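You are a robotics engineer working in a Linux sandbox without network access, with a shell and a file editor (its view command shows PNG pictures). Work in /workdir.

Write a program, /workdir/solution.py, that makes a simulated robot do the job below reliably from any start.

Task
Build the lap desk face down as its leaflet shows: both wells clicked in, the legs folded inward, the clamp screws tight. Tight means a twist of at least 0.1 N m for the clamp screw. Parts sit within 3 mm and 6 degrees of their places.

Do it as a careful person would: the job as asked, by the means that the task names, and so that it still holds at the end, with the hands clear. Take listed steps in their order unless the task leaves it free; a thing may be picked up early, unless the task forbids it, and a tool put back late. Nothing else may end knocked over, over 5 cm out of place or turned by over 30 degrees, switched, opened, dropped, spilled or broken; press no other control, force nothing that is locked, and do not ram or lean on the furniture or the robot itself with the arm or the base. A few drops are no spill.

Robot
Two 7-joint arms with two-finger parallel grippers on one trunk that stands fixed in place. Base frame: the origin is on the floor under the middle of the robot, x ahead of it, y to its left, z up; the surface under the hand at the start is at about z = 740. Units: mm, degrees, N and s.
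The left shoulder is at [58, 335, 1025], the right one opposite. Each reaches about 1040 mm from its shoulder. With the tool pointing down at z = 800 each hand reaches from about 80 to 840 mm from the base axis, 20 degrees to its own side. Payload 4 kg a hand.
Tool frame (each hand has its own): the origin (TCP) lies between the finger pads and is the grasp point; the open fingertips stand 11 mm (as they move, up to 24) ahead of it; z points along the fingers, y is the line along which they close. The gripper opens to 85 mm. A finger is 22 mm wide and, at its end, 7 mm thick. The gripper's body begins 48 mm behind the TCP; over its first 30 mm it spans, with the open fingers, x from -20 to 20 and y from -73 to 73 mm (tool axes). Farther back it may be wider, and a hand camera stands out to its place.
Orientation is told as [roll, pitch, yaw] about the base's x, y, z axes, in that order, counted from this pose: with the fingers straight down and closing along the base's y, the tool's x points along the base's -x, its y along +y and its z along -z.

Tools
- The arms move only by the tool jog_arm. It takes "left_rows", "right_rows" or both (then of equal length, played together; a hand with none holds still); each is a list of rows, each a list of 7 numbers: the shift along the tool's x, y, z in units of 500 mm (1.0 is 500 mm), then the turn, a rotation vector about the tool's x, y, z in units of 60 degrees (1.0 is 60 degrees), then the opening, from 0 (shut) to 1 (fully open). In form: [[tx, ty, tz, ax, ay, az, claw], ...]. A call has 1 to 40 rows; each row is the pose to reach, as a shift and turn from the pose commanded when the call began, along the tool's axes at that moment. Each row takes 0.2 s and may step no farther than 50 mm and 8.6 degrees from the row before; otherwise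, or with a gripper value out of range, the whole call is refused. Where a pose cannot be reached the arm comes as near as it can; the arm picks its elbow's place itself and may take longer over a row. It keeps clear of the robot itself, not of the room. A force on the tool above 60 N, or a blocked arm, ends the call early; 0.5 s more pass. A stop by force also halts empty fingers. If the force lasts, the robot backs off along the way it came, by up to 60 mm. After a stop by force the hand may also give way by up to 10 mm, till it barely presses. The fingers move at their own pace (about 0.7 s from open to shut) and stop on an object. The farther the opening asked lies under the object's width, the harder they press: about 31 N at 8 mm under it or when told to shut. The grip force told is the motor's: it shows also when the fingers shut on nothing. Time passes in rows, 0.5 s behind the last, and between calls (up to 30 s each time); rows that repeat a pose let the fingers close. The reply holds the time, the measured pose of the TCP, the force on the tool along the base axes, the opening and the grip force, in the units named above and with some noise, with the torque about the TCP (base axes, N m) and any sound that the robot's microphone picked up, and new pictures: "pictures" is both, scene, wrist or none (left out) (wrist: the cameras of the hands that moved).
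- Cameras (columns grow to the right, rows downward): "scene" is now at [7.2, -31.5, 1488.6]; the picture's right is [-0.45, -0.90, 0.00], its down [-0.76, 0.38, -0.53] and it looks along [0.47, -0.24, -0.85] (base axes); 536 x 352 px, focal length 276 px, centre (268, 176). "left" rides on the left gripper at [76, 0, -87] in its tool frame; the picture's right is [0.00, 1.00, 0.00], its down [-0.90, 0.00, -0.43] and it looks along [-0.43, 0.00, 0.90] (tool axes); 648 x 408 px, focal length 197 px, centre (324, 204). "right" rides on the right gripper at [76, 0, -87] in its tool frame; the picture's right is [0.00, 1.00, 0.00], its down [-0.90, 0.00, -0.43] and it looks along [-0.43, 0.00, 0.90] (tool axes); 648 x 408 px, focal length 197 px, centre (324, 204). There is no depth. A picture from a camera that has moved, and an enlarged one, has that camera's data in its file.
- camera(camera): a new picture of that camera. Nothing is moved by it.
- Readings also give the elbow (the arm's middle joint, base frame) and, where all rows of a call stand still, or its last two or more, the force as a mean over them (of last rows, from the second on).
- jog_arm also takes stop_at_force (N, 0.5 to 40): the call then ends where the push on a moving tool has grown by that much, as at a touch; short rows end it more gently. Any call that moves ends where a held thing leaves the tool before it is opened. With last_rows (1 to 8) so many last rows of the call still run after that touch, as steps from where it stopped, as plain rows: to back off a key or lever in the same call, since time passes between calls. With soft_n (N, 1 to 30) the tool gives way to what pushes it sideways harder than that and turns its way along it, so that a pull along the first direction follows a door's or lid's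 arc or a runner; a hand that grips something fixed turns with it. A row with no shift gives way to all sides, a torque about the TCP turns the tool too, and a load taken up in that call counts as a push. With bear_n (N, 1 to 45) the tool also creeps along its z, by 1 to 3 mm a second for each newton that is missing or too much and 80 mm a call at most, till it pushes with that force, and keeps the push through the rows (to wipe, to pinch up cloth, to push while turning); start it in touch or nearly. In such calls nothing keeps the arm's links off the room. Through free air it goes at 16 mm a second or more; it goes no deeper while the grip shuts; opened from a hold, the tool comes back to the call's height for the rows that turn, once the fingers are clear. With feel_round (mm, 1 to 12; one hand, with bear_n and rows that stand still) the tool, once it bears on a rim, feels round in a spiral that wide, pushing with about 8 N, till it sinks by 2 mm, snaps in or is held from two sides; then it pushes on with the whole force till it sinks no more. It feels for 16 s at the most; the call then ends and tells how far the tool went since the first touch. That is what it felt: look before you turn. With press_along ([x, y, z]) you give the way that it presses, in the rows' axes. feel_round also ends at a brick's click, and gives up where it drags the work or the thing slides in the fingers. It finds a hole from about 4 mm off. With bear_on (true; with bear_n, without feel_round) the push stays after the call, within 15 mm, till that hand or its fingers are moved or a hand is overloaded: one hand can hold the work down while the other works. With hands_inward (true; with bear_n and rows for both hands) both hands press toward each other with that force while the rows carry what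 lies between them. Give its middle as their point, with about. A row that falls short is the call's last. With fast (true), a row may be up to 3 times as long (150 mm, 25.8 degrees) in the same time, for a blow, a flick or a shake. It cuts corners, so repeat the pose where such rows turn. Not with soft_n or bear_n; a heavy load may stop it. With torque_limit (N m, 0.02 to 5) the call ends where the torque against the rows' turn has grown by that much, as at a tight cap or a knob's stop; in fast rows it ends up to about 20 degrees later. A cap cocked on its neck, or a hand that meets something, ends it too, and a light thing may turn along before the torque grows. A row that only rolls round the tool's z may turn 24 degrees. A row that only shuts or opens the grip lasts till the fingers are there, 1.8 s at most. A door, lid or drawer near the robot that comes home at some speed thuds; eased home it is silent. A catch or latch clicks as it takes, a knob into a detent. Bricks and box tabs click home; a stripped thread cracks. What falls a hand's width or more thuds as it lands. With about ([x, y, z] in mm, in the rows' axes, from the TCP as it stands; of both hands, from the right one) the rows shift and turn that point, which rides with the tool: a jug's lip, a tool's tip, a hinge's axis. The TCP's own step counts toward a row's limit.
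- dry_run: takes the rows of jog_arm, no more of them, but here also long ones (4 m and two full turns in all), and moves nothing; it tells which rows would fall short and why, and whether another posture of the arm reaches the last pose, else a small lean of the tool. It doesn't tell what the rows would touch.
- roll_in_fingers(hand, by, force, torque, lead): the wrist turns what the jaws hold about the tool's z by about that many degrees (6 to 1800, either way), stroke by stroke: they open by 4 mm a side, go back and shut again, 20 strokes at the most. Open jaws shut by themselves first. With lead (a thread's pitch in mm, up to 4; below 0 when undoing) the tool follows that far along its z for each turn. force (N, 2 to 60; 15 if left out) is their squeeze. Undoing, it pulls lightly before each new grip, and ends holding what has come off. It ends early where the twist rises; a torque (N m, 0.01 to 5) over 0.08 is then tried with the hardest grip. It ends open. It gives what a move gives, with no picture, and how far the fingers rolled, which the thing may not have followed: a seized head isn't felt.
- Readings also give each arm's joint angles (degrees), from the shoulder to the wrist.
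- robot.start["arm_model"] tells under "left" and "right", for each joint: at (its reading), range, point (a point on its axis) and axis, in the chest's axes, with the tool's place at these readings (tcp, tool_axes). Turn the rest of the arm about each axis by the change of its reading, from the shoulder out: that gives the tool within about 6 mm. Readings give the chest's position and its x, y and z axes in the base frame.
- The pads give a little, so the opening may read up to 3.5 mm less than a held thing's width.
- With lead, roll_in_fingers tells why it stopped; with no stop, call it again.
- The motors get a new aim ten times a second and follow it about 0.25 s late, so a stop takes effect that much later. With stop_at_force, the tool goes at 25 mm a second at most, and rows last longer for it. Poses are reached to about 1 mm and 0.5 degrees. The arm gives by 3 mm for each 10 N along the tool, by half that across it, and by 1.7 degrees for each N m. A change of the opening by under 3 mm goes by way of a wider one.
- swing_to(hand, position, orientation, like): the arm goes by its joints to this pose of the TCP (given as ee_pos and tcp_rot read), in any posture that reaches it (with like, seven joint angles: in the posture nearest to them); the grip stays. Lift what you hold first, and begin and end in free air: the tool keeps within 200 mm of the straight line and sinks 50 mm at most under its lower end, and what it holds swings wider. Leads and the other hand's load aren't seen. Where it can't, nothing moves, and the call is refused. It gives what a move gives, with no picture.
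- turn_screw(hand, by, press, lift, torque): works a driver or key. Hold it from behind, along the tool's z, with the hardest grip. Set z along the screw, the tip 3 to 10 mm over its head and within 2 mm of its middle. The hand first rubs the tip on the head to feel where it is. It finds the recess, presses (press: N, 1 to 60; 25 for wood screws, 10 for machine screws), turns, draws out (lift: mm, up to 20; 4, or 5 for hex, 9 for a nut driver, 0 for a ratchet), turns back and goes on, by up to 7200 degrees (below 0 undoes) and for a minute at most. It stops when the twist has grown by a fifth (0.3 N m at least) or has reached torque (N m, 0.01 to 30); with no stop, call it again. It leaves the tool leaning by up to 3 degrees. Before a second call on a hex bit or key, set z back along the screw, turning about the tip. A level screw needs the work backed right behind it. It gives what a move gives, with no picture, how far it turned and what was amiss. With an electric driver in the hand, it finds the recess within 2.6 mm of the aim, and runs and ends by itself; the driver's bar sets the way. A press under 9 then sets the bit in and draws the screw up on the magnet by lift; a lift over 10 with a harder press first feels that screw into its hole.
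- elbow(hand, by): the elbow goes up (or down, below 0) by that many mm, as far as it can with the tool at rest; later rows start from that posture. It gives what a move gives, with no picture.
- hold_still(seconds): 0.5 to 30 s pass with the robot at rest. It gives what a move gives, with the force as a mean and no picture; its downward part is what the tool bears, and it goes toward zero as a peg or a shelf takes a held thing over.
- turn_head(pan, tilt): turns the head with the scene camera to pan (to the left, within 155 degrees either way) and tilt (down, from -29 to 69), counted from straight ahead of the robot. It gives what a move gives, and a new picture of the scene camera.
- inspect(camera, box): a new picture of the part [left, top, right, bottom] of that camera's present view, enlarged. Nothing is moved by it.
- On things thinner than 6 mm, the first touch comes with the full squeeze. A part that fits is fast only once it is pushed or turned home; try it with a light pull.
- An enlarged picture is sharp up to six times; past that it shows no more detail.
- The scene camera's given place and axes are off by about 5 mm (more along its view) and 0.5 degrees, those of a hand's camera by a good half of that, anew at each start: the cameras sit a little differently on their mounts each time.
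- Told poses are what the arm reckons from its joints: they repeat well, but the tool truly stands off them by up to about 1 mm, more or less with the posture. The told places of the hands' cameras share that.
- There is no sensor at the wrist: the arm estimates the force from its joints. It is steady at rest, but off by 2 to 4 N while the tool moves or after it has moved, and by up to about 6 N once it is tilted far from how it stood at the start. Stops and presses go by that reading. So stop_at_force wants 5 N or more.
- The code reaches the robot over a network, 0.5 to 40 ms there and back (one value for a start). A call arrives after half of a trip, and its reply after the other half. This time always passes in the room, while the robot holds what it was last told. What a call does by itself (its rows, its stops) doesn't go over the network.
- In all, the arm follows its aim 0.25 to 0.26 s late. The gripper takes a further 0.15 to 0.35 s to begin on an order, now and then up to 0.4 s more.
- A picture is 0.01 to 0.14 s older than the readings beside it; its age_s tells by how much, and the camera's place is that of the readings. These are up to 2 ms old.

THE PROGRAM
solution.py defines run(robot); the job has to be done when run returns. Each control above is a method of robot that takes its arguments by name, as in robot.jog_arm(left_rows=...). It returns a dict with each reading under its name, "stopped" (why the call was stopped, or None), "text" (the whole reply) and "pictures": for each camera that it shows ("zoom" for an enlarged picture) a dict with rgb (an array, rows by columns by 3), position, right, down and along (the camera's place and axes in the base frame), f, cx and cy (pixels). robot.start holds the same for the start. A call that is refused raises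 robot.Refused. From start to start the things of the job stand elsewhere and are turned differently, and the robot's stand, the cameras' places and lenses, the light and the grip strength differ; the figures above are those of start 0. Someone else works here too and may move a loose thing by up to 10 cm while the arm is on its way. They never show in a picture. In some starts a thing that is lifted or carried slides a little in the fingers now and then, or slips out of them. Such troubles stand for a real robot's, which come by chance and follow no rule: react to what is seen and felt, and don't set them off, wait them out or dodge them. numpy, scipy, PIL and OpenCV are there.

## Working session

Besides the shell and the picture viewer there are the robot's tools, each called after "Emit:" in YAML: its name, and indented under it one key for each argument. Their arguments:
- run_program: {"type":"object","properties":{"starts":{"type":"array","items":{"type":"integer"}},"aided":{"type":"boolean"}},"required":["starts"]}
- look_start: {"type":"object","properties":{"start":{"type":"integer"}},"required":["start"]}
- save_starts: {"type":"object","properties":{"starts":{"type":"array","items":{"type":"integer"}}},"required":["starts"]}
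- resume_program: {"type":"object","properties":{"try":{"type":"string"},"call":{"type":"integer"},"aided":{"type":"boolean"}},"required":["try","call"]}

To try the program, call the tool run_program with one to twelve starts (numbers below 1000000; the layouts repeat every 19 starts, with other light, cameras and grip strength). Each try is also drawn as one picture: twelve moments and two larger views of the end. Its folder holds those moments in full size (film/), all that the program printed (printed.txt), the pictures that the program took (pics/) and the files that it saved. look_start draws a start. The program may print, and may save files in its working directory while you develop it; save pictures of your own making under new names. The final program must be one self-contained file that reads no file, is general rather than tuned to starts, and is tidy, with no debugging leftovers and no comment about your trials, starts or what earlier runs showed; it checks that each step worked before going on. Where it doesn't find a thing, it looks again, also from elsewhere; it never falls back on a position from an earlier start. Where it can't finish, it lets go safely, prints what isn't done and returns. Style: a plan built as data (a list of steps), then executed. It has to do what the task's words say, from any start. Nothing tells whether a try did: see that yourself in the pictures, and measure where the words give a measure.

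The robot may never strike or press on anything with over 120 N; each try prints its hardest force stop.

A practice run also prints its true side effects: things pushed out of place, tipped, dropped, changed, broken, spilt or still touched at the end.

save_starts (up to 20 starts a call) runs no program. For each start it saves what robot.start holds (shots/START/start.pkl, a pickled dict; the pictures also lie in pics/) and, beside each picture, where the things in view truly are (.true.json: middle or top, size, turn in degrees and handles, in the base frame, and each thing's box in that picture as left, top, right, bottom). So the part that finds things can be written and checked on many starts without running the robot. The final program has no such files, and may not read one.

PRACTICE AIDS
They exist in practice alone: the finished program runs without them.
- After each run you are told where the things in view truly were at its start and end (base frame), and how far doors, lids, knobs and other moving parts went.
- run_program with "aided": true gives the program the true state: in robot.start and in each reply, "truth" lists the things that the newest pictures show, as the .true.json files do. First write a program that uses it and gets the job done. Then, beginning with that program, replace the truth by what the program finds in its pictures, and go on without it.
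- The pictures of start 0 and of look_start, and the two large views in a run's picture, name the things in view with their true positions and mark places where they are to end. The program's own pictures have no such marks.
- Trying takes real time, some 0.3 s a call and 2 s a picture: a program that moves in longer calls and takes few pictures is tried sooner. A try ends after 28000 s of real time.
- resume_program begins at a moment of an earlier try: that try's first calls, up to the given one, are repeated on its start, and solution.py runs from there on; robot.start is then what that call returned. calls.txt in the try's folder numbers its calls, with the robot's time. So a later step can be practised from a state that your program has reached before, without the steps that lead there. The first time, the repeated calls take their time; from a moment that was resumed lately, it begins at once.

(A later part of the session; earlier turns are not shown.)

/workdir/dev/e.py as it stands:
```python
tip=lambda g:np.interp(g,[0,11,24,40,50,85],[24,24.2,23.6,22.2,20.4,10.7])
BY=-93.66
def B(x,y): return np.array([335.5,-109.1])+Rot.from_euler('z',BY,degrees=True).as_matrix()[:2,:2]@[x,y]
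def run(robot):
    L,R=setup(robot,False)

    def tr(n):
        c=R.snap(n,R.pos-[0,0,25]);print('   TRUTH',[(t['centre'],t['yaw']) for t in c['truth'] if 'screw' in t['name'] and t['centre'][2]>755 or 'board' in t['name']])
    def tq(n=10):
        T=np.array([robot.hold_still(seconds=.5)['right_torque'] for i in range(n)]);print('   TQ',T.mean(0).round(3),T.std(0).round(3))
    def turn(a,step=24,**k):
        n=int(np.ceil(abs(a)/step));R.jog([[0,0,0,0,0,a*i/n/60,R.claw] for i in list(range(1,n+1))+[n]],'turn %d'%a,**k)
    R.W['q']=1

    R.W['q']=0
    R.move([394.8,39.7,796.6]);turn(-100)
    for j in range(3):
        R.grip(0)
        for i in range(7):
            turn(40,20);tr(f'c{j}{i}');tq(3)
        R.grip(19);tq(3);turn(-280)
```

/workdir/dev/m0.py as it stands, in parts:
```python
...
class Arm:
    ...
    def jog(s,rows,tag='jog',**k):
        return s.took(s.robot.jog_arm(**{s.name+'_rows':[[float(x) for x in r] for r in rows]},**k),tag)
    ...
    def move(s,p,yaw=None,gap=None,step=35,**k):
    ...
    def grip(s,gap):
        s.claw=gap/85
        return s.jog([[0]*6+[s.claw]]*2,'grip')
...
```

Emit:
resume_program:
  try: "008_start0"
  call: 249
  aided: true

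```text
start 0: the program ran to its end; ended at 489 s after 125 calls; force stops 0; side effects: none; picture: runs/009_start0/film.png
truly, at the start (base frame, mm): desk board middle [336.0, -109.0, 755.0], turned -94.0 degrees; folding leg middle [335.0, -434.0, 745.0], turned -115.0 degrees; folding leg middle [612.0, -414.0, 745.0], turned -103.0 degrees; leg clamp middle [389.0, 153.0, 744.0], turned 158.0 degrees; leg clamp middle [522.0, -94.0, 744.0], turned -7.0 degrees; leg clamp middle [507.0, 103.0, 744.0], turned 104.0 degrees; leg clamp middle [611.0, 143.0, 744.0], turned -54.0 degrees; clamp screw middle [465.0, 117.0, 751.0], turned 125.0 degrees; clamp screw middle [663.0, -279.0, 751.0], turned -66.0 degrees; clamp screw middle [503.0, 0.0, 751.0], turned 69.0 degrees; clamp screw middle [627.0, -212.0, 751.0], turned 61.0 degrees; pen well middle [535.0, -247.0, 753.0], turned 98.0 degrees; crayon well middle [536.0, -169.0, 752.0], turned -85.0 degrees; bangle middle [525.0, 250.0, 747.0], turned 130.0 degrees; bangle middle [520.0, 345.0, 747.0], turned -150.0 degrees; bangle middle [620.0, 250.0, 747.0], turned -173.0 degrees
truly, at the end (base frame, mm): desk board middle [330.0, -108.0, 755.0], turned -95.0 degrees; folding leg middle [335.0, -434.0, 745.0], turned -115.0 degrees; folding leg middle [618.0, -417.0, 745.0], turned -103.0 degrees; leg clamp middle [389.0, 153.0, 744.0], turned 158.0 degrees; leg clamp middle [394.0, 26.0, 767.0], turned -93.0 degrees; leg clamp middle [507.0, 103.0, 744.0], turned 104.0 degrees; leg clamp middle [611.0, 143.0, 744.0], turned -54.0 degrees; clamp screw middle [465.0, 117.0, 751.0], turned 125.0 degrees; clamp screw middle [663.0, -279.0, 751.0], turned -66.0 degrees; clamp screw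 middle [395.0, 39.0, 765.0], turned 54.0 degrees; clamp screw middle [627.0, -212.0, 751.0], turned 61.0 degrees; pen well middle [623.0, -262.0, 753.0], turned 102.0 degrees; crayon well middle [337.0, -31.0, 756.0], turned -95.0 degrees; screw holder middle [570.0, 0.0, 746.0], turned -90.0 degrees; bangle middle [525.0, 250.0, 747.0], turned 130.0 degrees; assembly screwdriver middle [677.0, -76.0, 755.0], turned -85.0 degrees

   TQ [ 0.193  0.107 -0.06 ] [0.026 0.017 0.022]
436.3 r turn 40 p[395.4, 40.2, 799.9] r[0.0, -0.5, 71.4] F[0.8, -0.5, -0.6] T[0.14, 0.32, -0.01] g0.0/24.9 
   TRUTH [([330.0, -108.0, 755.0], -95.0), ([395.0, 39.0, 765.0], 54.0)]
   TQ [0.093 0.187 0.013] [0.049 0.041 0.009]
440.9 r grip p[395.4, 40.4, 800.0] r[0.0, -0.5, 71.5] F[0.4, -0.8, -0.8] T[0.18, 0.25, 0.04] g18.9/0.2 
   TQ [0.207 0.227 0.057] [0.012 0.017 0.026]
448.3 r turn -280 p[395.4, 40.7, 799.6] r[0.6, 0.0, -8.5] F[-0.5, 0.7, -0.3] T[0.08, -0.07, -0.04] g18.9/0.1 
449.6 r grip p[395.3, 40.7, 799.6] r[0.6, 0.0, -8.6] F[-1.9, -0.4, -0.7] T[0.25, -0.13, -0.01] g0.0/24.9 
450.8 r turn 40 p[395.4, 40.1, 799.6] r[0.4, 0.4, -48.6] F[-0.5, 0.3, 0.4] T[0.12, 0.04, 0.05] g0.0/24.9 
   TRUTH [([330.0, -108.0, 755.0], -95.0), ([395.0, 39.0, 765.0], 54.0)]
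   TQ [ 0.097 -0.013  0.03 ] [0.034 0.021 0.008]
455.1 r turn 40 p[395.3, 40.0, 799.6] r[0.3, 0.5, -88.9] F[1.1, 0.3, -1.1] T[0.17, 0.25, 0.01] g0.0/25.1 
   TRUTH [([330.0, -108.0, 755.0], -95.0), ([395.0, 39.0, 765.0], 54.0)]
   TQ [0.143 0.047 0.027] [0.026 0.025 0.005]
459.4 r turn 40 p[395.5, 40.4, 799.8] r[0.0, 0.5, -129.0] F[-1.6, 0.4, -0.1] T[0.22, -0.12, -0.03] g0.0/25.1 
   TRUTH [([330.0, -108.0, 755.0], -95.0), ([395.0, 39.0, 765.0], 54.0)]
   TQ [ 0.167  0.013 -0.06 ] [0.039 0.019 0.014]
463.6 r turn 40 p[394.7, 40.6, 799.3] r[-0.5, 0.1, -168.8] F[0.3, 0.2, 0.9] T[0.09, 0.23, -0.04] g0.0/25.0 
   TRUTH [([330.0, -108.0, 755.0], -95.0), ([395.0, 39.0, 765.0], 54.0)]
   TQ [ 0.153  0.18  -0.03 ] [0.021 0.014 0.008]
467.9 r turn 40 p[395.7, 40.4, 799.3] r[-0.5, 0.1, 151.4] F[-0.1, -0.1, 0.7] T[0.17, -0.08, 0.11] g0.0/25.3 
   TRUTH [([330.0, -108.0, 755.0], -95.0), ([395.0, 39.0, 765.0], 54.0)]
   TQ [ 0.157 -0.033  0.103] [0.005 0.029 0.005]
472.4 r turn 40 p[395.2, 40.0, 799.4] r[-0.2, -0.2, 111.3] F[-0.6, 0.3, -0.6] T[0.04, 0.0, 0.1] g0.0/24.4 
   TRUTH [([330.0, -108.0, 755.0], -95.0), ([395.0, 39.0, 765.0], 54.0)]
   TQ [0.033 0.15  0.123] [0.009 0.037 0.012]
476.9 r turn 40 p[395.5, 40.2, 799.4] r[0.2, -0.3, 71.3] F[0.1, 0.1, -0.1] T[0.19, 0.04, 0.05] g0.0/25.2 
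   TRUTH [([330.0, -108.0, 755.0], -95.0), ([395.0, 39.0, 765.0], 54.0)]
   TQ [ 0.147 -0.003  0.05 ] [0.012 0.033 0.008]
481.4 r grip p[395.3, 40.3, 799.5] r[0.2, -0.3, 71.5] F[-0.3, 0.1, -0.4] T[0.21, 0.0, 0.06] g18.9/0.0 
   TQ [0.12  0.037 0.03 ] [0.043 0.037 0.014]
488.9 r turn -280 p[395.7, 40.6, 799.3] r[0.5, 0.0, -8.8] F[0.2, 0.3, -0.6] T[0.12, -0.04, 0.03] g18.9/0.1
```

```bash
cd /workdir; R=$(ls -d runs/009*); cat $R/printed.txt | sed 's/ T\[[^]]*\]//; s/TQ \[.* \([-0-9.]*\) *\] \[.*/TQ \1/' | tr '\n' ' ' | sed 's/\([0-9.]* r [tgm]\)/\n\1/g; s/  */ /g' | head -24
```

```text
363.6 r move p[394.8, 40.4, 796.7] r[0.0, 0.0, -124.8] F[-1.0, -0.3, -1.1] g19.2/0.0 
366.0 r turn -100 p[395.2, 39.5, 796.7] r[0.3, -0.1, -24.8] F[-0.4, 0.8, 0.0] g19.2/0.1 
367.3 r grip p[395.1, 39.1, 796.7] r[0.2, -0.1, -24.8] F[0.5, -0.9, -1.0] g10.5/30.8 
368.5 r turn 40 p[394.5, 38.8, 796.5] r[-0.3, 0.2, -65.0] F[-1.2, -2.9, 1.0] g10.5/30.7 TRUTH [([331.0, -108.0, 755.0], -94.0), ([394.0, 40.0, 765.0], 142.0)] TQ -0.097 
372.8 r turn 40 p[394.7, 40.1, 796.2] r[-0.1, 0.0, -105.0] F[0.4, -0.6, -1.4] g10.5/30.6 TRUTH [([332.0, -107.0, 755.0], -94.0), ([395.0, 41.0, 765.0], 102.0)] TQ 
377.0 r turn 40 p[394.6, 40.0, 796.1] r[-0.3, 0.3, -144.8] F[-1.0, 1.0, -0.7] g10.5/30.8 TRUTH [([332.0, -107.0, 755.0], -94.0), ([396.0, 41.0, 765.0], 63.0)] TQ -0.017 
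381.3 r turn 40 p[394.8, 40.1, 796.3] r[-0.1, -0.1, 175.0] F[-0.9, 2.1, 0.3] g10.5/30.6 TRUTH [([333.0, -108.0, 755.0], -95.0), ([398.0, 40.0, 765.0], 56.0)] TQ 0.027 
385.5 r turn 40 p[394.7, 39.6, 796.6] r[-0.1, -0.2, 135.0] F[-0.2, -1.0, 0.6] g10.5/30.8 TRUTH [([332.0, -111.0, 755.0], -95.0), ([398.0, 36.0, 765.0], 55.0)] TQ 
389.9 r turn 40 p[395.0, 40.4, 797.0] r[-0.1, -0.5, 95.1] F[0.6, 1.9, -1.4] g10.8/31.6 TRUTH [([330.0, -111.0, 755.0], -95.0), ([396.0, 36.0, 765.0], 55.0)] TQ -0.037 
394.4 r turn 40 p[395.1, 39.9, 797.0] r[0.1, -0.1, 55.3] F[0.5, 0.3, -0.6] g10.5/30.4 TRUTH [([329.0, -111.0, 755.0], -95.0), ([393.0, 37.0, 765.0], 56.0)] TQ 0.033 
398.8 r grip p[395.1, 39.9, 797.0] r[0.1, -0.1, 55.3] F[1.0, 0.0, -0.9] g18.9/0.0 TQ -0.007 
406.2 r turn -280 p[395.1, 40.1, 797.0] r[0.2, -0.1, -24.7] F[-1.2, -0.6, -0.1] g18.9/0.1 
407.8 r grip p[395.2, 39.5, 796.2] r[0.1, 0.0, -24.7] F[-0.1, -2.6, 0.6] g10.5/30.6 
409.7 r turn 40 p[395.5, 39.3, 796.1] r[0.1, 0.5, -64.8] F[0.2, 1.2, -1.0] g10.5/30.6 TRUTH [([331.0, -108.0, 755.0], -95.0), ([396.0, 39.0, 765.0], 55.0)] TQ 0.083 
413.9 r turn 40 p[395.4, 39.5, 796.4] r[-0.2, 0.1, -104.8] F[1.1, -1.2, -2.2] g10.5/30.7 TRUTH [([330.0, -109.0, 755.0], -95.0), ([395.0, 39.0, 765.0], 55.0)] TQ -0.033 
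418.9 r turn 40 p[395.5, 39.8, 796.8] r[-0.3, 0.3, -144.8] F[-0.8, 0.9, -0.6] g10.5/30.4 TRUTH [([330.0, -108.0, 755.0], -95.0), ([395.0, 39.0, 765.0], 55.0)] TQ -0.017 
423.2 r turn 40 p[395.1, 41.1, 799.2] r[-0.3, 0.2, 174.8] F[0.1, -0.2, 3.6] g0.0/21.1 TRUTH [([330.0, -108.0, 755.0], -95.0), ([395.0, 39.0, 765.0], 54.0)] TQ 
427.4 r turn 40 p[395.6, 40.3, 799.6] r[-0.3, -0.1, 151.4] F[-0.3, 2.1, 0.1] g0.0/20.9 stopped in row 3 (right hand): the held thing left the tool; the commanded pose is now the measured one TRUTH [([330.0, -108.0, 755.0], -95.0), ([395.0, 39.0, 765.0], 54.0)] TQ 0.033 
431.8 r turn 40 p[395.4, 40.0, 799.7] r[-0.3, -0.3, 111.3] F[0.5, -0.3, -1.0] g0.0/24.9 TRUTH [([330.0, -108.0, 755.0], -95.0), ([395.0, 39.0, 765.0], 54.0)] TQ 
436.3 r turn 40 p[395.4, 40.2, 799.9] r[0.0, -0.5, 71.4] F[0.8, -0.5, -0.6] g0.0/24.9 TRUTH [([330.0, -108.0, 755.0], -95.0), ([395.0, 39.0, 765.0], 54.0)] TQ 0.013 
440.9 r grip p[395.4, 40.4, 800.0] r[0.0, -0.5, 71.5] F[0.4, -0.8, -0.8] g18.9/0.2 TQ 0.057 
448.3 r turn -280 p[395.4, 40.7, 799.6] r[0.6, 0.0, -8.5] F[-0.5, 0.7, -0.3] g18.9/0.1 
449.6 r grip p[395.3, 40.7, 799.6] r[0.6, 0.0, -8.6] F[-1.9, -0.4, -0.7] g0.0/24.9 
```

```bash
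cd /workdir
python3 - <<'E'
s=open('dev/e.py').read()
a=s.index("    R.W['q']=0")
s=s[:a]+'''
    R.W['q']=0
    R.move([394.5,39.7,796.5]);turn(-100)
    for g,a in((9.5,100),(9.5,60),(8.5,30),(7,30),(0,30),(0,30)):
        if abs(R.claw*85-g)>.1:R.grip(g)
        turn(a,10);tr('x')
    R.grip(19);turn(-260);R.grip(0)
    for lim in(.1,.15,.2,.25,.3,.35,.4):
        turn(20,4,torque_limit=lim)
    tr('y')
    R.grip(19)
    for lim in(.1,.15,.15,.2):
        turn(20,4,torque_limit=lim)
'''
open('dev/e.py','w').write(s)
E
cat dev/m0.py dev/e.py > solution.py
```

```text
(no output)
```

Emit:
resume_program:
  try: "008_start0"
  call: 249
  aided: true

```text
start 0: the program ran to its end; ended at 408 s after 34 calls; force stops 0; side effects: none; picture: runs/010_start0/film.png
truly, at the start (base frame, mm): desk board middle [336.0, -109.0, 755.0], turned -94.0 degrees; folding leg middle [335.0, -434.0, 745.0], turned -115.0 degrees; folding leg middle [612.0, -414.0, 745.0], turned -103.0 degrees; leg clamp middle [389.0, 153.0, 744.0], turned 158.0 degrees; leg clamp middle [522.0, -94.0, 744.0], turned -7.0 degrees; leg clamp middle [507.0, 103.0, 744.0], turned 104.0 degrees; leg clamp middle [611.0, 143.0, 744.0], turned -54.0 degrees; clamp screw middle [465.0, 117.0, 751.0], turned 125.0 degrees; clamp screw middle [663.0, -279.0, 751.0], turned -66.0 degrees; clamp screw middle [503.0, 0.0, 751.0], turned 69.0 degrees; clamp screw middle [627.0, -212.0, 751.0], turned 61.0 degrees; pen well middle [535.0, -247.0, 753.0], turned 98.0 degrees; crayon well middle [536.0, -169.0, 752.0], turned -85.0 degrees; bangle middle [525.0, 250.0, 747.0], turned 130.0 degrees; bangle middle [520.0, 345.0, 747.0], turned -150.0 degrees; bangle middle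 [620.0, 250.0, 747.0], turned -173.0 degrees
truly, at the end (base frame, mm): desk board middle [332.0, -108.0, 755.0], turned -94.0 degrees; folding leg middle [335.0, -434.0, 745.0], turned -115.0 degrees; folding leg middle [618.0, -417.0, 745.0], turned -103.0 degrees; leg clamp middle [389.0, 153.0, 744.0], turned 158.0 degrees; leg clamp middle [394.0, 27.0, 767.0], turned -95.0 degrees; leg clamp middle [507.0, 103.0, 744.0], turned 104.0 degrees; leg clamp middle [611.0, 143.0, 744.0], turned -54.0 degrees; clamp screw middle [465.0, 117.0, 751.0], turned 125.0 degrees; clamp screw middle [663.0, -279.0, 751.0], turned -66.0 degrees; clamp screw middle [395.0, 40.0, 765.0], turned 55.0 degrees; clamp screw middle [627.0, -212.0, 751.0], turned 61.0 degrees; pen well middle [623.0, -262.0, 753.0], turned 102.0 degrees; crayon well middle [338.0, -30.0, 756.0], turned -95.0 degrees; screw holder middle [570.0, 0.0, 746.0], turned -90.0 degrees; bangle middle [525.0, 250.0, 747.0], turned 130.0 degrees; assembly screwdriver middle [677.0, -76.0, 755.0], turned -85.0 degrees
.3, -0.1, -0.6] T[0.22, 0.17, 0.02] g10.8/16.7 
   TRUTH [([331.0, -108.0, 755.0], -94.0), ([395.0, 40.0, 765.0], 64.0)]
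378.2 r grip p[394.8, 39.4, 796.1] r[-0.2, -0.3, 115.3] F[1.1, 0.9, 0.0] T[0.12, 0.22, 0.05] g10.8/31.2 
379.5 r turn 30 p[394.5, 39.2, 796.2] r[0.0, -0.1, 85.1] F[0.3, 0.1, -0.3] T[0.07, 0.26, -0.05] g10.5/31.0 
   TRUTH [([331.0, -108.0, 755.0], -94.0), ([395.0, 40.0, 765.0], 60.0)]
380.9 r turn 30 p[394.3, 39.6, 796.2] r[0.0, -0.2, 55.1] F[-0.1, 0.5, 0.4] T[0.03, 0.14, 0.1] g10.5/30.8 
   TRUTH [([331.0, -108.0, 755.0], -94.0), ([395.0, 40.0, 765.0], 60.0)]
382.2 r grip p[394.3, 39.6, 796.2] r[0.0, -0.2, 55.1] F[0.7, 0.6, 0.4] T[0.06, 0.18, 0.07] g18.9/0.1 
386.8 r turn -260 p[394.7, 39.5, 796.6] r[0.3, 0.1, -44.6] F[0.7, -0.5, -1.3] T[0.32, 0.12, -0.02] g18.9/0.0 
388.1 r grip p[394.8, 39.6, 796.6] r[0.3, 0.1, -44.7] F[1.2, -0.3, -0.8] T[0.31, 0.1, -0.01] g10.5/30.4 
389.3 r turn 20 p[394.9, 39.4, 796.4] r[0.3, 0.1, -52.7] F[0.8, -0.1, -0.8] T[0.1, 0.0, -0.14] g10.5/30.6  stopped in row 4 (right hand): the torque grew by the amount asked; the commanded pose is now the measured one
390.5 r turn 20 p[394.7, 39.5, 796.4] r[0.2, 0.0, -60.4] F[-0.5, 0.5, -2.4] T[0.17, -0.05, -0.05] g10.5/30.9  stopped in row 4 (right hand): the torque grew by the amount asked; the commanded pose is now the measured one
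393.0 r turn 20 p[394.6, 39.1, 796.4] r[0.0, 0.1, -80.4] F[-1.0, -0.2, -0.3] T[0.09, -0.11, 0.03] g10.8/31.1 
394.7 r turn 20 p[394.9, 39.1, 796.3] r[0.2, 0.3, -100.3] F[0.9, 0.5, 0.2] T[0.1, 0.2, 0.1] g10.5/30.5 
396.4 r turn 20 p[394.8, 39.2, 796.2] r[-0.1, 0.2, -120.2] F[0.1, -0.4, -0.8] T[0.13, 0.11, -0.08] g10.5/31.1 
398.2 r turn 20 p[394.5, 39.3, 796.2] r[0.0, 0.2, -140.5] F[-0.4, 0.1, 0.5] T[0.07, -0.03, 0.03] g10.5/31.5 
399.9 r turn 20 p[394.6, 39.6, 796.2] r[-0.2, 0.1, -160.1] F[1.0, -1.2, -0.8] T[0.35, 0.21, 0.11] g10.8/31.2 
   TRUTH [([332.0, -108.0, 755.0], -94.0), ([395.0, 40.0, 765.0], 55.0)]
401.2 r grip p[395.0, 39.3, 796.2] r[-0.2, 0.2, -160.1] F[-0.1, 0.5, -0.4] T[0.11, -0.05, -0.03] g19.2/0.2 
402.9 r turn 20 p[395.1, 39.3, 796.0] r[-0.2, 0.1, 179.6] F[-0.4, 0.2, 0.2] T[0.08, 0.07, 0.02] g19.2/0.1 
404.6 r turn 20 p[395.1, 39.3, 796.4] r[-0.3, 0.1, 159.9] F[-1.6, 0.0, 1.1] T[-0.06, -0.19, -0.09] g19.2/0.1 
406.4 r turn 20 p[394.8, 39.3, 796.1] r[-0.3, 0.0, 139.8] F[-0.7, 0.4, -0.9] T[0.06, -0.08, 0.04] g19.2/0.1 
408.1 r turn 20 p[394.6, 39.4, 796.3] r[-0.2, 0.0, 119.7] F[0.6, 0.1, -0.3] T[0.23, 0.14, 0.04] g19.2/0.0
```

```bash
cd /workdir; R=$(ls -d runs/010*); cat $R/printed.txt | head -24
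python3 - <<'E'
s=open('dev/e.py').read()
a=s.index("    R.W['q']=0")
s=s[:a]+'''
    R.W['q']=0
    R.move([397,39.7,799]);R.grip(0)
    for b in (10,20,26,32,38,45): R.jog([[0]*7]*8,'bear%d'%b,bear_n=b)
'''
open('dev/e.py','w').write(s)
E
cat dev/m0.py dev/e.py > solution.py
```

```text
363.6 r move p[394.4, 39.5, 796.7] r[0.0, 0.0, -124.8] F[-1.0, -0.1, -1.2] T[0.15, -0.16, 0.06] g19.2/0.0 
365.9 r turn -100 p[394.7, 40.0, 796.4] r[0.3, 0.3, -24.7] F[0.1, 0.4, -0.1] T[0.06, 0.02, 0.04] g19.2/0.0 
367.3 r grip p[394.5, 39.5, 796.3] r[0.3, 0.3, -24.7] F[0.4, -0.7, -0.8] T[0.02, 0.28, 0.04] g10.5/3.9 
370.0 r turn 100 p[394.5, 40.3, 795.8] r[0.0, 0.2, -125.0] F[-1.8, 0.7, -0.1] T[0.0, 0.02, -0.04] g10.5/4.2 
   TRUTH [([331.0, -108.0, 755.0], -94.0), ([395.0, 40.0, 765.0], 85.0)]
371.9 r turn 60 p[394.5, 40.2, 795.8] r[-0.1, 0.1, 175.2] F[-0.4, 0.4, -0.1] T[0.04, -0.03, -0.02] g10.5/4.4 
   TRUTH [([331.0, -108.0, 755.0], -94.0), ([395.0, 40.0, 765.0], 79.0)]
372.9 r grip p[394.5, 40.2, 795.8] r[-0.1, 0.0, 175.2] F[0.7, 0.8, 0.3] T[0.0, 0.13, 0.0] g10.5/4.3 
374.2 r turn 30 p[395.0, 39.8, 796.1] r[-0.2, -0.2, 145.2] F[-1.7, -0.4, -0.1] T[0.18, -0.11, -0.01] g10.5/4.4 
   TRUTH [([331.0, -108.0, 755.0], -94.0), ([395.0, 40.0, 765.0], 79.0)]
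375.6 r grip p[395.0, 39.8, 796.1] r[-0.2, -0.2, 145.3] F[-0.4, -0.1, -0.2] T[0.11, 0.04, 0.0] g10.5/16.3 
376.9 r turn 30 p[394.8, 39.4, 796.1] r[-0.2, -0.3, 115.3] F[0.3, -0.1, -0.6] T[0.22, 0.17, 0.02] g10.8/16.7 
   TRUTH [([331.0, -108.0, 755.0], -94.0), ([395.0, 40.0, 765.0], 64.0)]
378.2 r grip p[394.8, 39.4, 796.1] r[-0.2, -0.3, 115.3] F[1.1, 0.9, 0.0] T[0.12, 0.22, 0.05] g10.8/31.2 
379.5 r turn 30 p[394.5, 39.2, 796.2] r[0.0, -0.1, 85.1] F[0.3, 0.1, -0.3] T[0.07, 0.26, -0.05] g10.5/31.0 
   TRUTH [([331.0, -108.0, 755.0], -94.0), ([395.0, 40.0, 765.0], 60.0)]
380.9 r turn 30 p[394.3, 39.6, 796.2] r[0.0, -0.2, 55.1] F[-0.1, 0.5, 0.4] T[0.03, 0.14, 0.1] g10.5/30.8 
   TRUTH [([331.0, -108.0, 755.0], -94.0), ([395.0, 40.0, 765.0], 60.0)]
382.2 r grip p[394.3, 39.6, 796.2] r[0.0, -0.2, 55.1] F[0.7, 0.6, 0.4] T[0.06, 0.18, 0.07] g18.9/0.1 
386.8 r turn -260 p[394.7, 39.5, 796.6] r[0.3, 0.1, -44.6] F[0.7, -0.5, -1.3] T[0.32, 0.12, -0.02] g18.9/0.0 
388.1 r grip p[394.8, 39.6, 796.6] r[0.3, 0.1, -44.7] F[1.2, -0.3, -0.8] T[0.31, 0.1, -0.01] g10.5/30.4 
389.3 r turn 20 p[394.9, 39.4, 796.4] r[0.3, 0.1, -52.7] F[0.8, -0.1, -0.8] T[0.1, 0.0, -0.14] g10.5/30.6  stopped in row 4 (right hand): the torque grew by the amount asked; the commanded pose is now the measured one
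390.5 r turn 20 p[394.7, 39.5, 796.4] r[0.2, 0.0, -60.4] F[-0.5, 0.5, -2.4] T[0.17, -0.05, -0.05] g10.5/30.9  stopped in row 4 (right hand): the torque grew by the amount asked; the commanded pose is now the measured one
393.0 r turn 20 p[394.6, 39.1, 796.4] r[0.0, 0.1, -80.4] F[-1.0, -0.2, -0.3] T[0.09, -0.11, 0.03] g10.8/31.1 
```

Emit:
resume_program:
  try: "006_start0"
  call: 90
  aided: true

```text
start 0: the program ran to its end; ended at 190 s after 8 calls; force stops 0; side effects: ld screw2 is still touched; picture: runs/011_start0/film.png
truly, at the start (base frame, mm): desk board middle [336.0, -109.0, 755.0], turned -94.0 degrees; folding leg middle [335.0, -434.0, 745.0], turned -115.0 degrees; folding leg middle [612.0, -414.0, 745.0], turned -103.0 degrees; leg clamp middle [389.0, 153.0, 744.0], turned 158.0 degrees; leg clamp middle [522.0, -94.0, 744.0], turned -7.0 degrees; leg clamp middle [507.0, 103.0, 744.0], turned 104.0 degrees; leg clamp middle [611.0, 143.0, 744.0], turned -54.0 degrees; clamp screw middle [465.0, 117.0, 751.0], turned 125.0 degrees; clamp screw middle [663.0, -279.0, 751.0], turned -66.0 degrees; clamp screw middle [503.0, 0.0, 751.0], turned 69.0 degrees; clamp screw middle [627.0, -212.0, 751.0], turned 61.0 degrees; pen well middle [535.0, -247.0, 753.0], turned 98.0 degrees; crayon well middle [536.0, -169.0, 752.0], turned -85.0 degrees; bangle middle [525.0, 250.0, 747.0], turned 130.0 degrees; bangle middle [520.0, 345.0, 747.0], turned -150.0 degrees; bangle middle [620.0, 250.0, 747.0], turned -173.0 degrees
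truly, at the end (base frame, mm): desk board middle [336.0, -109.0, 755.0], turned -94.0 degrees; folding leg middle [618.0, -417.0, 745.0], turned -103.0 degrees; leg clamp middle [389.0, 153.0, 744.0], turned 158.0 degrees; leg clamp middle [396.0, 28.0, 767.0], turned -94.0 degrees; leg clamp middle [507.0, 103.0, 744.0], turned 104.0 degrees; leg clamp middle [611.0, 143.0, 744.0], turned -54.0 degrees; clamp screw middle [465.0, 117.0, 751.0], turned 125.0 degrees; clamp screw middle [663.0, -279.0, 751.0], turned -66.0 degrees; clamp screw middle [397.0, 40.0, 769.0], turned 66.0 degrees; clamp screw middle [627.0, -212.0, 751.0], turned 61.0 degrees; pen well middle [623.0, -262.0, 753.0], turned 102.0 degrees; crayon well middle [341.0, -31.0, 756.0], turned -94.0 degrees; screw holder middle [570.0, 0.0, 746.0], turned -90.0 degrees; bangle middle [525.0, 250.0, 747.0], turned 130.0 degrees; assembly screwdriver middle [677.0, -76.0, 755.0], turned -85.0 degrees; bangle middle [620.0, 250.0, 747.0], turned -173.0 degrees
176.1 r move p[397.4, 40.4, 799.3] r[0.2, 0.0, 90.4] F[0.0, -0.4, 0.7] T[0.15, 0.02, -0.06] g16.5/0.0 
177.4 r grip p[397.2, 40.2, 799.5] r[0.2, 0.1, 90.4] F[-0.8, -0.5, 0.4] T[0.09, 0.01, 0.04] g10.5/30.9 
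179.5 r bear10 p[397.2, 40.2, 799.5] r[0.2, 0.0, 90.4] F[-2.0, -1.9, 9.3] T[-0.08, 0.1, -0.01] g10.5/31.0 
181.6 r bear20 p[397.2, 40.2, 799.4] r[0.2, -0.1, 90.4] F[-4.2, -5.6, 21.4] T[-0.01, 0.2, -0.01] g10.5/30.7 
183.7 r bear26 p[397.3, 40.4, 798.9] r[0.2, -0.1, 90.3] F[-4.7, -6.2, 25.2] T[-0.04, 0.24, -0.04] g10.5/30.7 
185.8 r bear32 p[397.3, 40.5, 798.0] r[0.1, -0.2, 90.3] F[-8.5, -7.9, 33.9] T[-0.15, 0.09, -0.08] g10.8/30.9 
187.9 r bear38 p[397.4, 40.5, 797.9] r[0.1, -0.2, 90.3] F[-9.5, -8.2, 36.4] T[-0.26, 0.04, -0.11] g10.8/30.9 
190.1 r bear45 p[397.5, 40.6, 797.8] r[0.1, -0.3, 90.3] F[-10.7, -10.7, 44.5] T[-0.18, 0.17, -0.04] g10.8/30.6
```

```bash
cd /workdir; tail -1 runs/010_start0/calls.txt
python3 - <<'E'
s=open('dev/e.py').read()
a=s.index("    R.W['q']=0")
s=s[:a]+'''
    R.W['q']=0
    R.move([394.8,39.6,796.5]);turn(-115)
    print(robot.dry_run(left_rows=[[0,0,0,0,0,0,0]])['text'])
    for z in (796.5,795.6):
        R.grip(19);R.move([394.8,39.6,z]);R.grip(0)
        R.jog([[0]*7]*6,'bear',bear_n=8)
        for b in (20,30,40): R.jog([[0]*7]*6,'bear',bear_n=b)
        R.grip(19);R.move([394.8,39.6,800]);R.move([394.8,39.6,797.5]);R.grip(0)
        for b in (14,18,22,26,30,35,40): R.jog([[0]*7]*6,'bear%d'%b,bear_n=b)
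        break
    for z in (796.6,795.7):
      for lim in(.12,.14,.16,.18,.2,.23):
        R.grip(19);R.move([394.8,39.6,799],-60);R.move([394.8,39.6,z]);R.grip(0)
        for i in range(4): turn(16,4,torque_limit=lim)
      tr('y')
    R.grip(19);R.move([394.8,39.6,799],-60)
    for lim in(.03,.05,.07,.1):
        for i in range(4): turn(16,4,torque_limit=lim)
'''
open('dev/e.py','w').write(s)
E
cat dev/m0.py dev/e.py > solution.py
```

```text
283 408.1 s jog_arm
```

Emit:
resume_program:
  try: "010_start0"
  call: 283
  aided: true

```text
start 0: the program ran to its end; ended at 621 s after 137 calls; force stops 0; side effects: none; picture: runs/012_start0/film.png
truly, at the start (base frame, mm): desk board middle [336.0, -109.0, 755.0], turned -94.0 degrees; folding leg middle [335.0, -434.0, 745.0], turned -115.0 degrees; folding leg middle [612.0, -414.0, 745.0], turned -103.0 degrees; leg clamp middle [389.0, 153.0, 744.0], turned 158.0 degrees; leg clamp middle [522.0, -94.0, 744.0], turned -7.0 degrees; leg clamp middle [507.0, 103.0, 744.0], turned 104.0 degrees; leg clamp middle [611.0, 143.0, 744.0], turned -54.0 degrees; clamp screw middle [465.0, 117.0, 751.0], turned 125.0 degrees; clamp screw middle [663.0, -279.0, 751.0], turned -66.0 degrees; clamp screw middle [503.0, 0.0, 751.0], turned 69.0 degrees; clamp screw middle [627.0, -212.0, 751.0], turned 61.0 degrees; pen well middle [535.0, -247.0, 753.0], turned 98.0 degrees; crayon well middle [536.0, -169.0, 752.0], turned -85.0 degrees; bangle middle [525.0, 250.0, 747.0], turned 130.0 degrees; bangle middle [520.0, 345.0, 747.0], turned -150.0 degrees; bangle middle [620.0, 250.0, 747.0], turned -173.0 degrees
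truly, at the end (base frame, mm): desk board middle [331.0, -109.0, 755.0], turned -95.0 degrees; folding leg middle [335.0, -434.0, 745.0], turned -115.0 degrees; folding leg middle [618.0, -417.0, 745.0], turned -103.0 degrees; leg clamp middle [389.0, 153.0, 744.0], turned 158.0 degrees; leg clamp middle [394.0, 26.0, 767.0], turned -95.0 degrees; leg clamp middle [507.0, 103.0, 744.0], turned 104.0 degrees; leg clamp middle [611.0, 143.0, 744.0], turned -54.0 degrees; clamp screw middle [465.0, 117.0, 751.0], turned 125.0 degrees; clamp screw middle [663.0, -279.0, 751.0], turned -66.0 degrees; clamp screw middle [395.0, 39.0, 765.0], turned 46.0 degrees; clamp screw middle [627.0, -212.0, 751.0], turned 61.0 degrees; pen well middle [623.0, -262.0, 753.0], turned 102.0 degrees; crayon well middle [337.0, -31.0, 756.0], turned -95.0 degrees; screw holder middle [570.0, 0.0, 746.0], turned -90.0 degrees; bangle middle [525.0, 250.0, 747.0], turned 130.0 degrees; assembly screwdriver middle [677.0, -76.0, 755.0], turned -85.0 degrees
.0 r move p[394.3, 39.7, 798.6] r[0.2, 0.3, -60.1] F[-0.9, 0.9, -0.1] T[0.03, -0.12, 0.05] g19.2/0.1 
599.5 r turn 16 p[394.5, 39.6, 798.6] r[0.1, 0.2, -76.1] F[-0.2, -0.3, -1.0] T[0.09, 0.02, -0.12] g19.2/0.0 
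600.8 r turn 16 p[394.3, 39.2, 798.8] r[0.0, 0.1, -86.7] F[0.4, 0.3, -0.8] T[0.03, -0.01, -0.05] g19.2/0.1  stopped in row 4 (right hand): the torque grew by the amount asked; the commanded pose is now the measured one
602.0 r turn 16 p[394.2, 38.7, 798.0] r[-0.1, 0.0, -95.1] F[0.7, 0.0, -1.0] T[0.19, 0.09, 0.09] g19.2/0.0  stopped in row 4 (right hand): the torque grew by the amount asked; the commanded pose is now the measured one
603.5 r turn 16 p[394.0, 38.9, 798.2] r[0.0, 0.0, -110.8] F[-0.3, 0.5, 0.4] T[0.0, -0.09, 0.03] g19.2/0.1 
605.0 r turn 16 p[394.3, 38.8, 798.0] r[0.0, 0.0, -126.9] F[0.6, 0.0, -0.8] T[0.09, 0.15, 0.01] g19.2/0.0 
606.1 r turn 16 p[394.4, 38.4, 797.5] r[-0.1, -0.1, -133.5] F[0.2, 1.6, 0.6] T[-0.14, -0.05, 0.2] g19.2/0.0  stopped in row 3 (right hand): the torque grew by the amount asked; the commanded pose is now the measured one
607.6 r turn 16 p[394.3, 38.7, 797.5] r[-0.1, -0.1, -149.5] F[0.8, 0.9, -0.1] T[0.01, 0.2, -0.06] g19.2/0.0 
608.7 r turn 16 p[394.6, 39.2, 797.9] r[-0.1, 0.0, -154.0] F[0.5, 0.0, -0.7] T[0.13, 0.15, 0.02] g19.2/0.0  stopped in row 3 (right hand): the torque grew by the amount asked; the commanded pose is now the measured one
610.2 r turn 16 p[394.7, 38.8, 797.8] r[-0.1, 0.0, -170.2] F[0.9, -0.6, -0.9] T[0.2, 0.12, 0.11] g19.2/0.2 
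611.7 r turn 16 p[394.0, 39.3, 798.1] r[-0.1, 0.0, 173.9] F[-0.4, -1.3, -2.0] T[0.37, -0.01, -0.1] g19.2/0.1 
613.0 r turn 16 p[394.8, 38.8, 797.7] r[-0.1, 0.0, 163.6] F[-0.8, 0.6, -0.6] T[0.04, -0.07, 0.08] g19.2/0.1  stopped in row 4 (right hand): the torque grew by the amount asked; the commanded pose is now the measured one
614.5 r turn 16 p[395.0, 38.7, 796.8] r[-0.1, 0.0, 147.4] F[-0.4, 0.4, 0.3] T[0.07, -0.05, -0.03] g19.2/0.0 
616.4 r turn 16 p[394.9, 38.8, 797.4] r[-0.1, 0.0, 131.8] F[0.4, 0.0, -0.6] T[0.02, 0.02, 0.05] g19.2/0.0 
617.9 r turn 16 p[394.5, 38.8, 797.5] r[-0.2, 0.0, 115.6] F[-0.2, 0.5, -0.1] T[-0.05, -0.01, -0.01] g19.2/0.0 
619.4 r turn 16 p[394.8, 38.7, 797.2] r[-0.2, -0.1, 99.6] F[0.0, 0.7, -0.8] T[0.06, -0.03, 0.04] g19.2/0.2 
621.3 r turn 16 p[394.4, 38.9, 797.0] r[-0.1, 0.0, 85.6] F[0.5, 0.3, -0.3] T[0.03, 0.01, 0.07] g19.2/0.1  stopped in row 5 (right hand): the torque grew by the amount asked; the commanded pose is now the measured one
```

```bash
cd /workdir; R=$(ls -d runs/012*); grep -E "bear" $R/printed.txt | sed 's/ T\[[^]]*\]//; s/ r\[[^]]*\]//'; grep -E "turn 16|TRUTH" $R/printed.txt | awk '/TRUTH/{print; next}{printf "%s%s ", $7, (/stopped/?"STOP":"-"); if(++n%4==0)print ""}'
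cat > solution.py <<'E'
def run(robot):
    r=robot.jog_arm(left_rows=[[0]*7]*3,right_rows=[[0]*7]*3)
    r=robot.hold_still(seconds=20)
    print(r['left_finger_force'],r['right_finger_force'])
E
```

```text
416.9 r bear p[394.8, 39.9, 796.7] F[0.1, -2.2, 6.2] g10.5/30.9 
418.6 r bear p[395.0, 40.1, 795.8] F[-1.5, -5.5, 21.5] g10.5/30.9 
420.3 r bear p[394.9, 40.1, 795.8] F[-1.7, -7.1, 31.3] g10.5/31.0 
422.0 r bear p[394.9, 40.1, 795.8] F[-3.1, -9.3, 39.4] g10.5/30.7 
429.8 r bear14 p[395.2, 40.7, 795.8] F[0.7, 1.3, 14.5] g10.5/28.5 
431.5 r bear18 p[395.2, 40.7, 795.7] F[0.7, -0.6, 18.1] g10.5/28.9 
433.2 r bear22 p[395.2, 40.7, 795.7] F[0.0, -1.0, 21.7] g10.5/28.7 
434.9 r bear26 p[395.2, 40.7, 795.7] F[-0.6, -2.4, 26.1] g10.5/28.7 
436.6 r bear30 p[395.2, 40.7, 795.7] F[-1.4, -3.6, 30.4] g10.5/29.4 
438.4 r bear35 p[395.2, 40.7, 795.7] F[-1.8, -4.7, 34.6] g10.5/29.0 
440.1 r bear40 p[395.2, 40.8, 795.7] F[-2.4, -6.2, 40.3] g10.5/29.1 
795.9]STOP 796.3]STOP 796.4]STOP 796.4]- 
796.7]- 796.7]- 796.4]- 796.3]- 
799.3]- 799.3]- 799.3]- 799.3]- 
796.2]- 796.3]- 796.2]- 796.1]- 
796.2]STOP 796.3]- 796.1]- 796.1]- 
796.3]- 796.3]- 796.2]- 796.1]- 
   TRUTH [([331.0, -110.0, 755.0], -94.0), ([394.0, 38.0, 765.0], 50.0)]
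796.2]- 796.2]- 796.2]STOP 796.2]STOP 
796.4]STOP 796.4]STOP 796.5]STOP 796.5]- 
796.1]- 796.2]- 796.2]- 796.1]- 
796.1]STOP 796.2]STOP 796.2]- 796.2]- 
796.0]STOP 796.1]STOP 796.2]- 796.1]- 
796.2]STOP 796.3]- 796.3]- 796.2]- 
   TRUTH [([331.0, -109.0, 755.0], -95.0), ([395.0, 39.0, 765.0], 46.0)]
798.6]- 798.8]STOP 798.0]STOP 798.2]- 
798.0]- 797.5]STOP 797.5]- 797.9]STOP 
797.8]- 798.1]- 797.7]STOP 796.8]- 
797.4]- 797.5]- 797.2]- 797.0]STOP 
```

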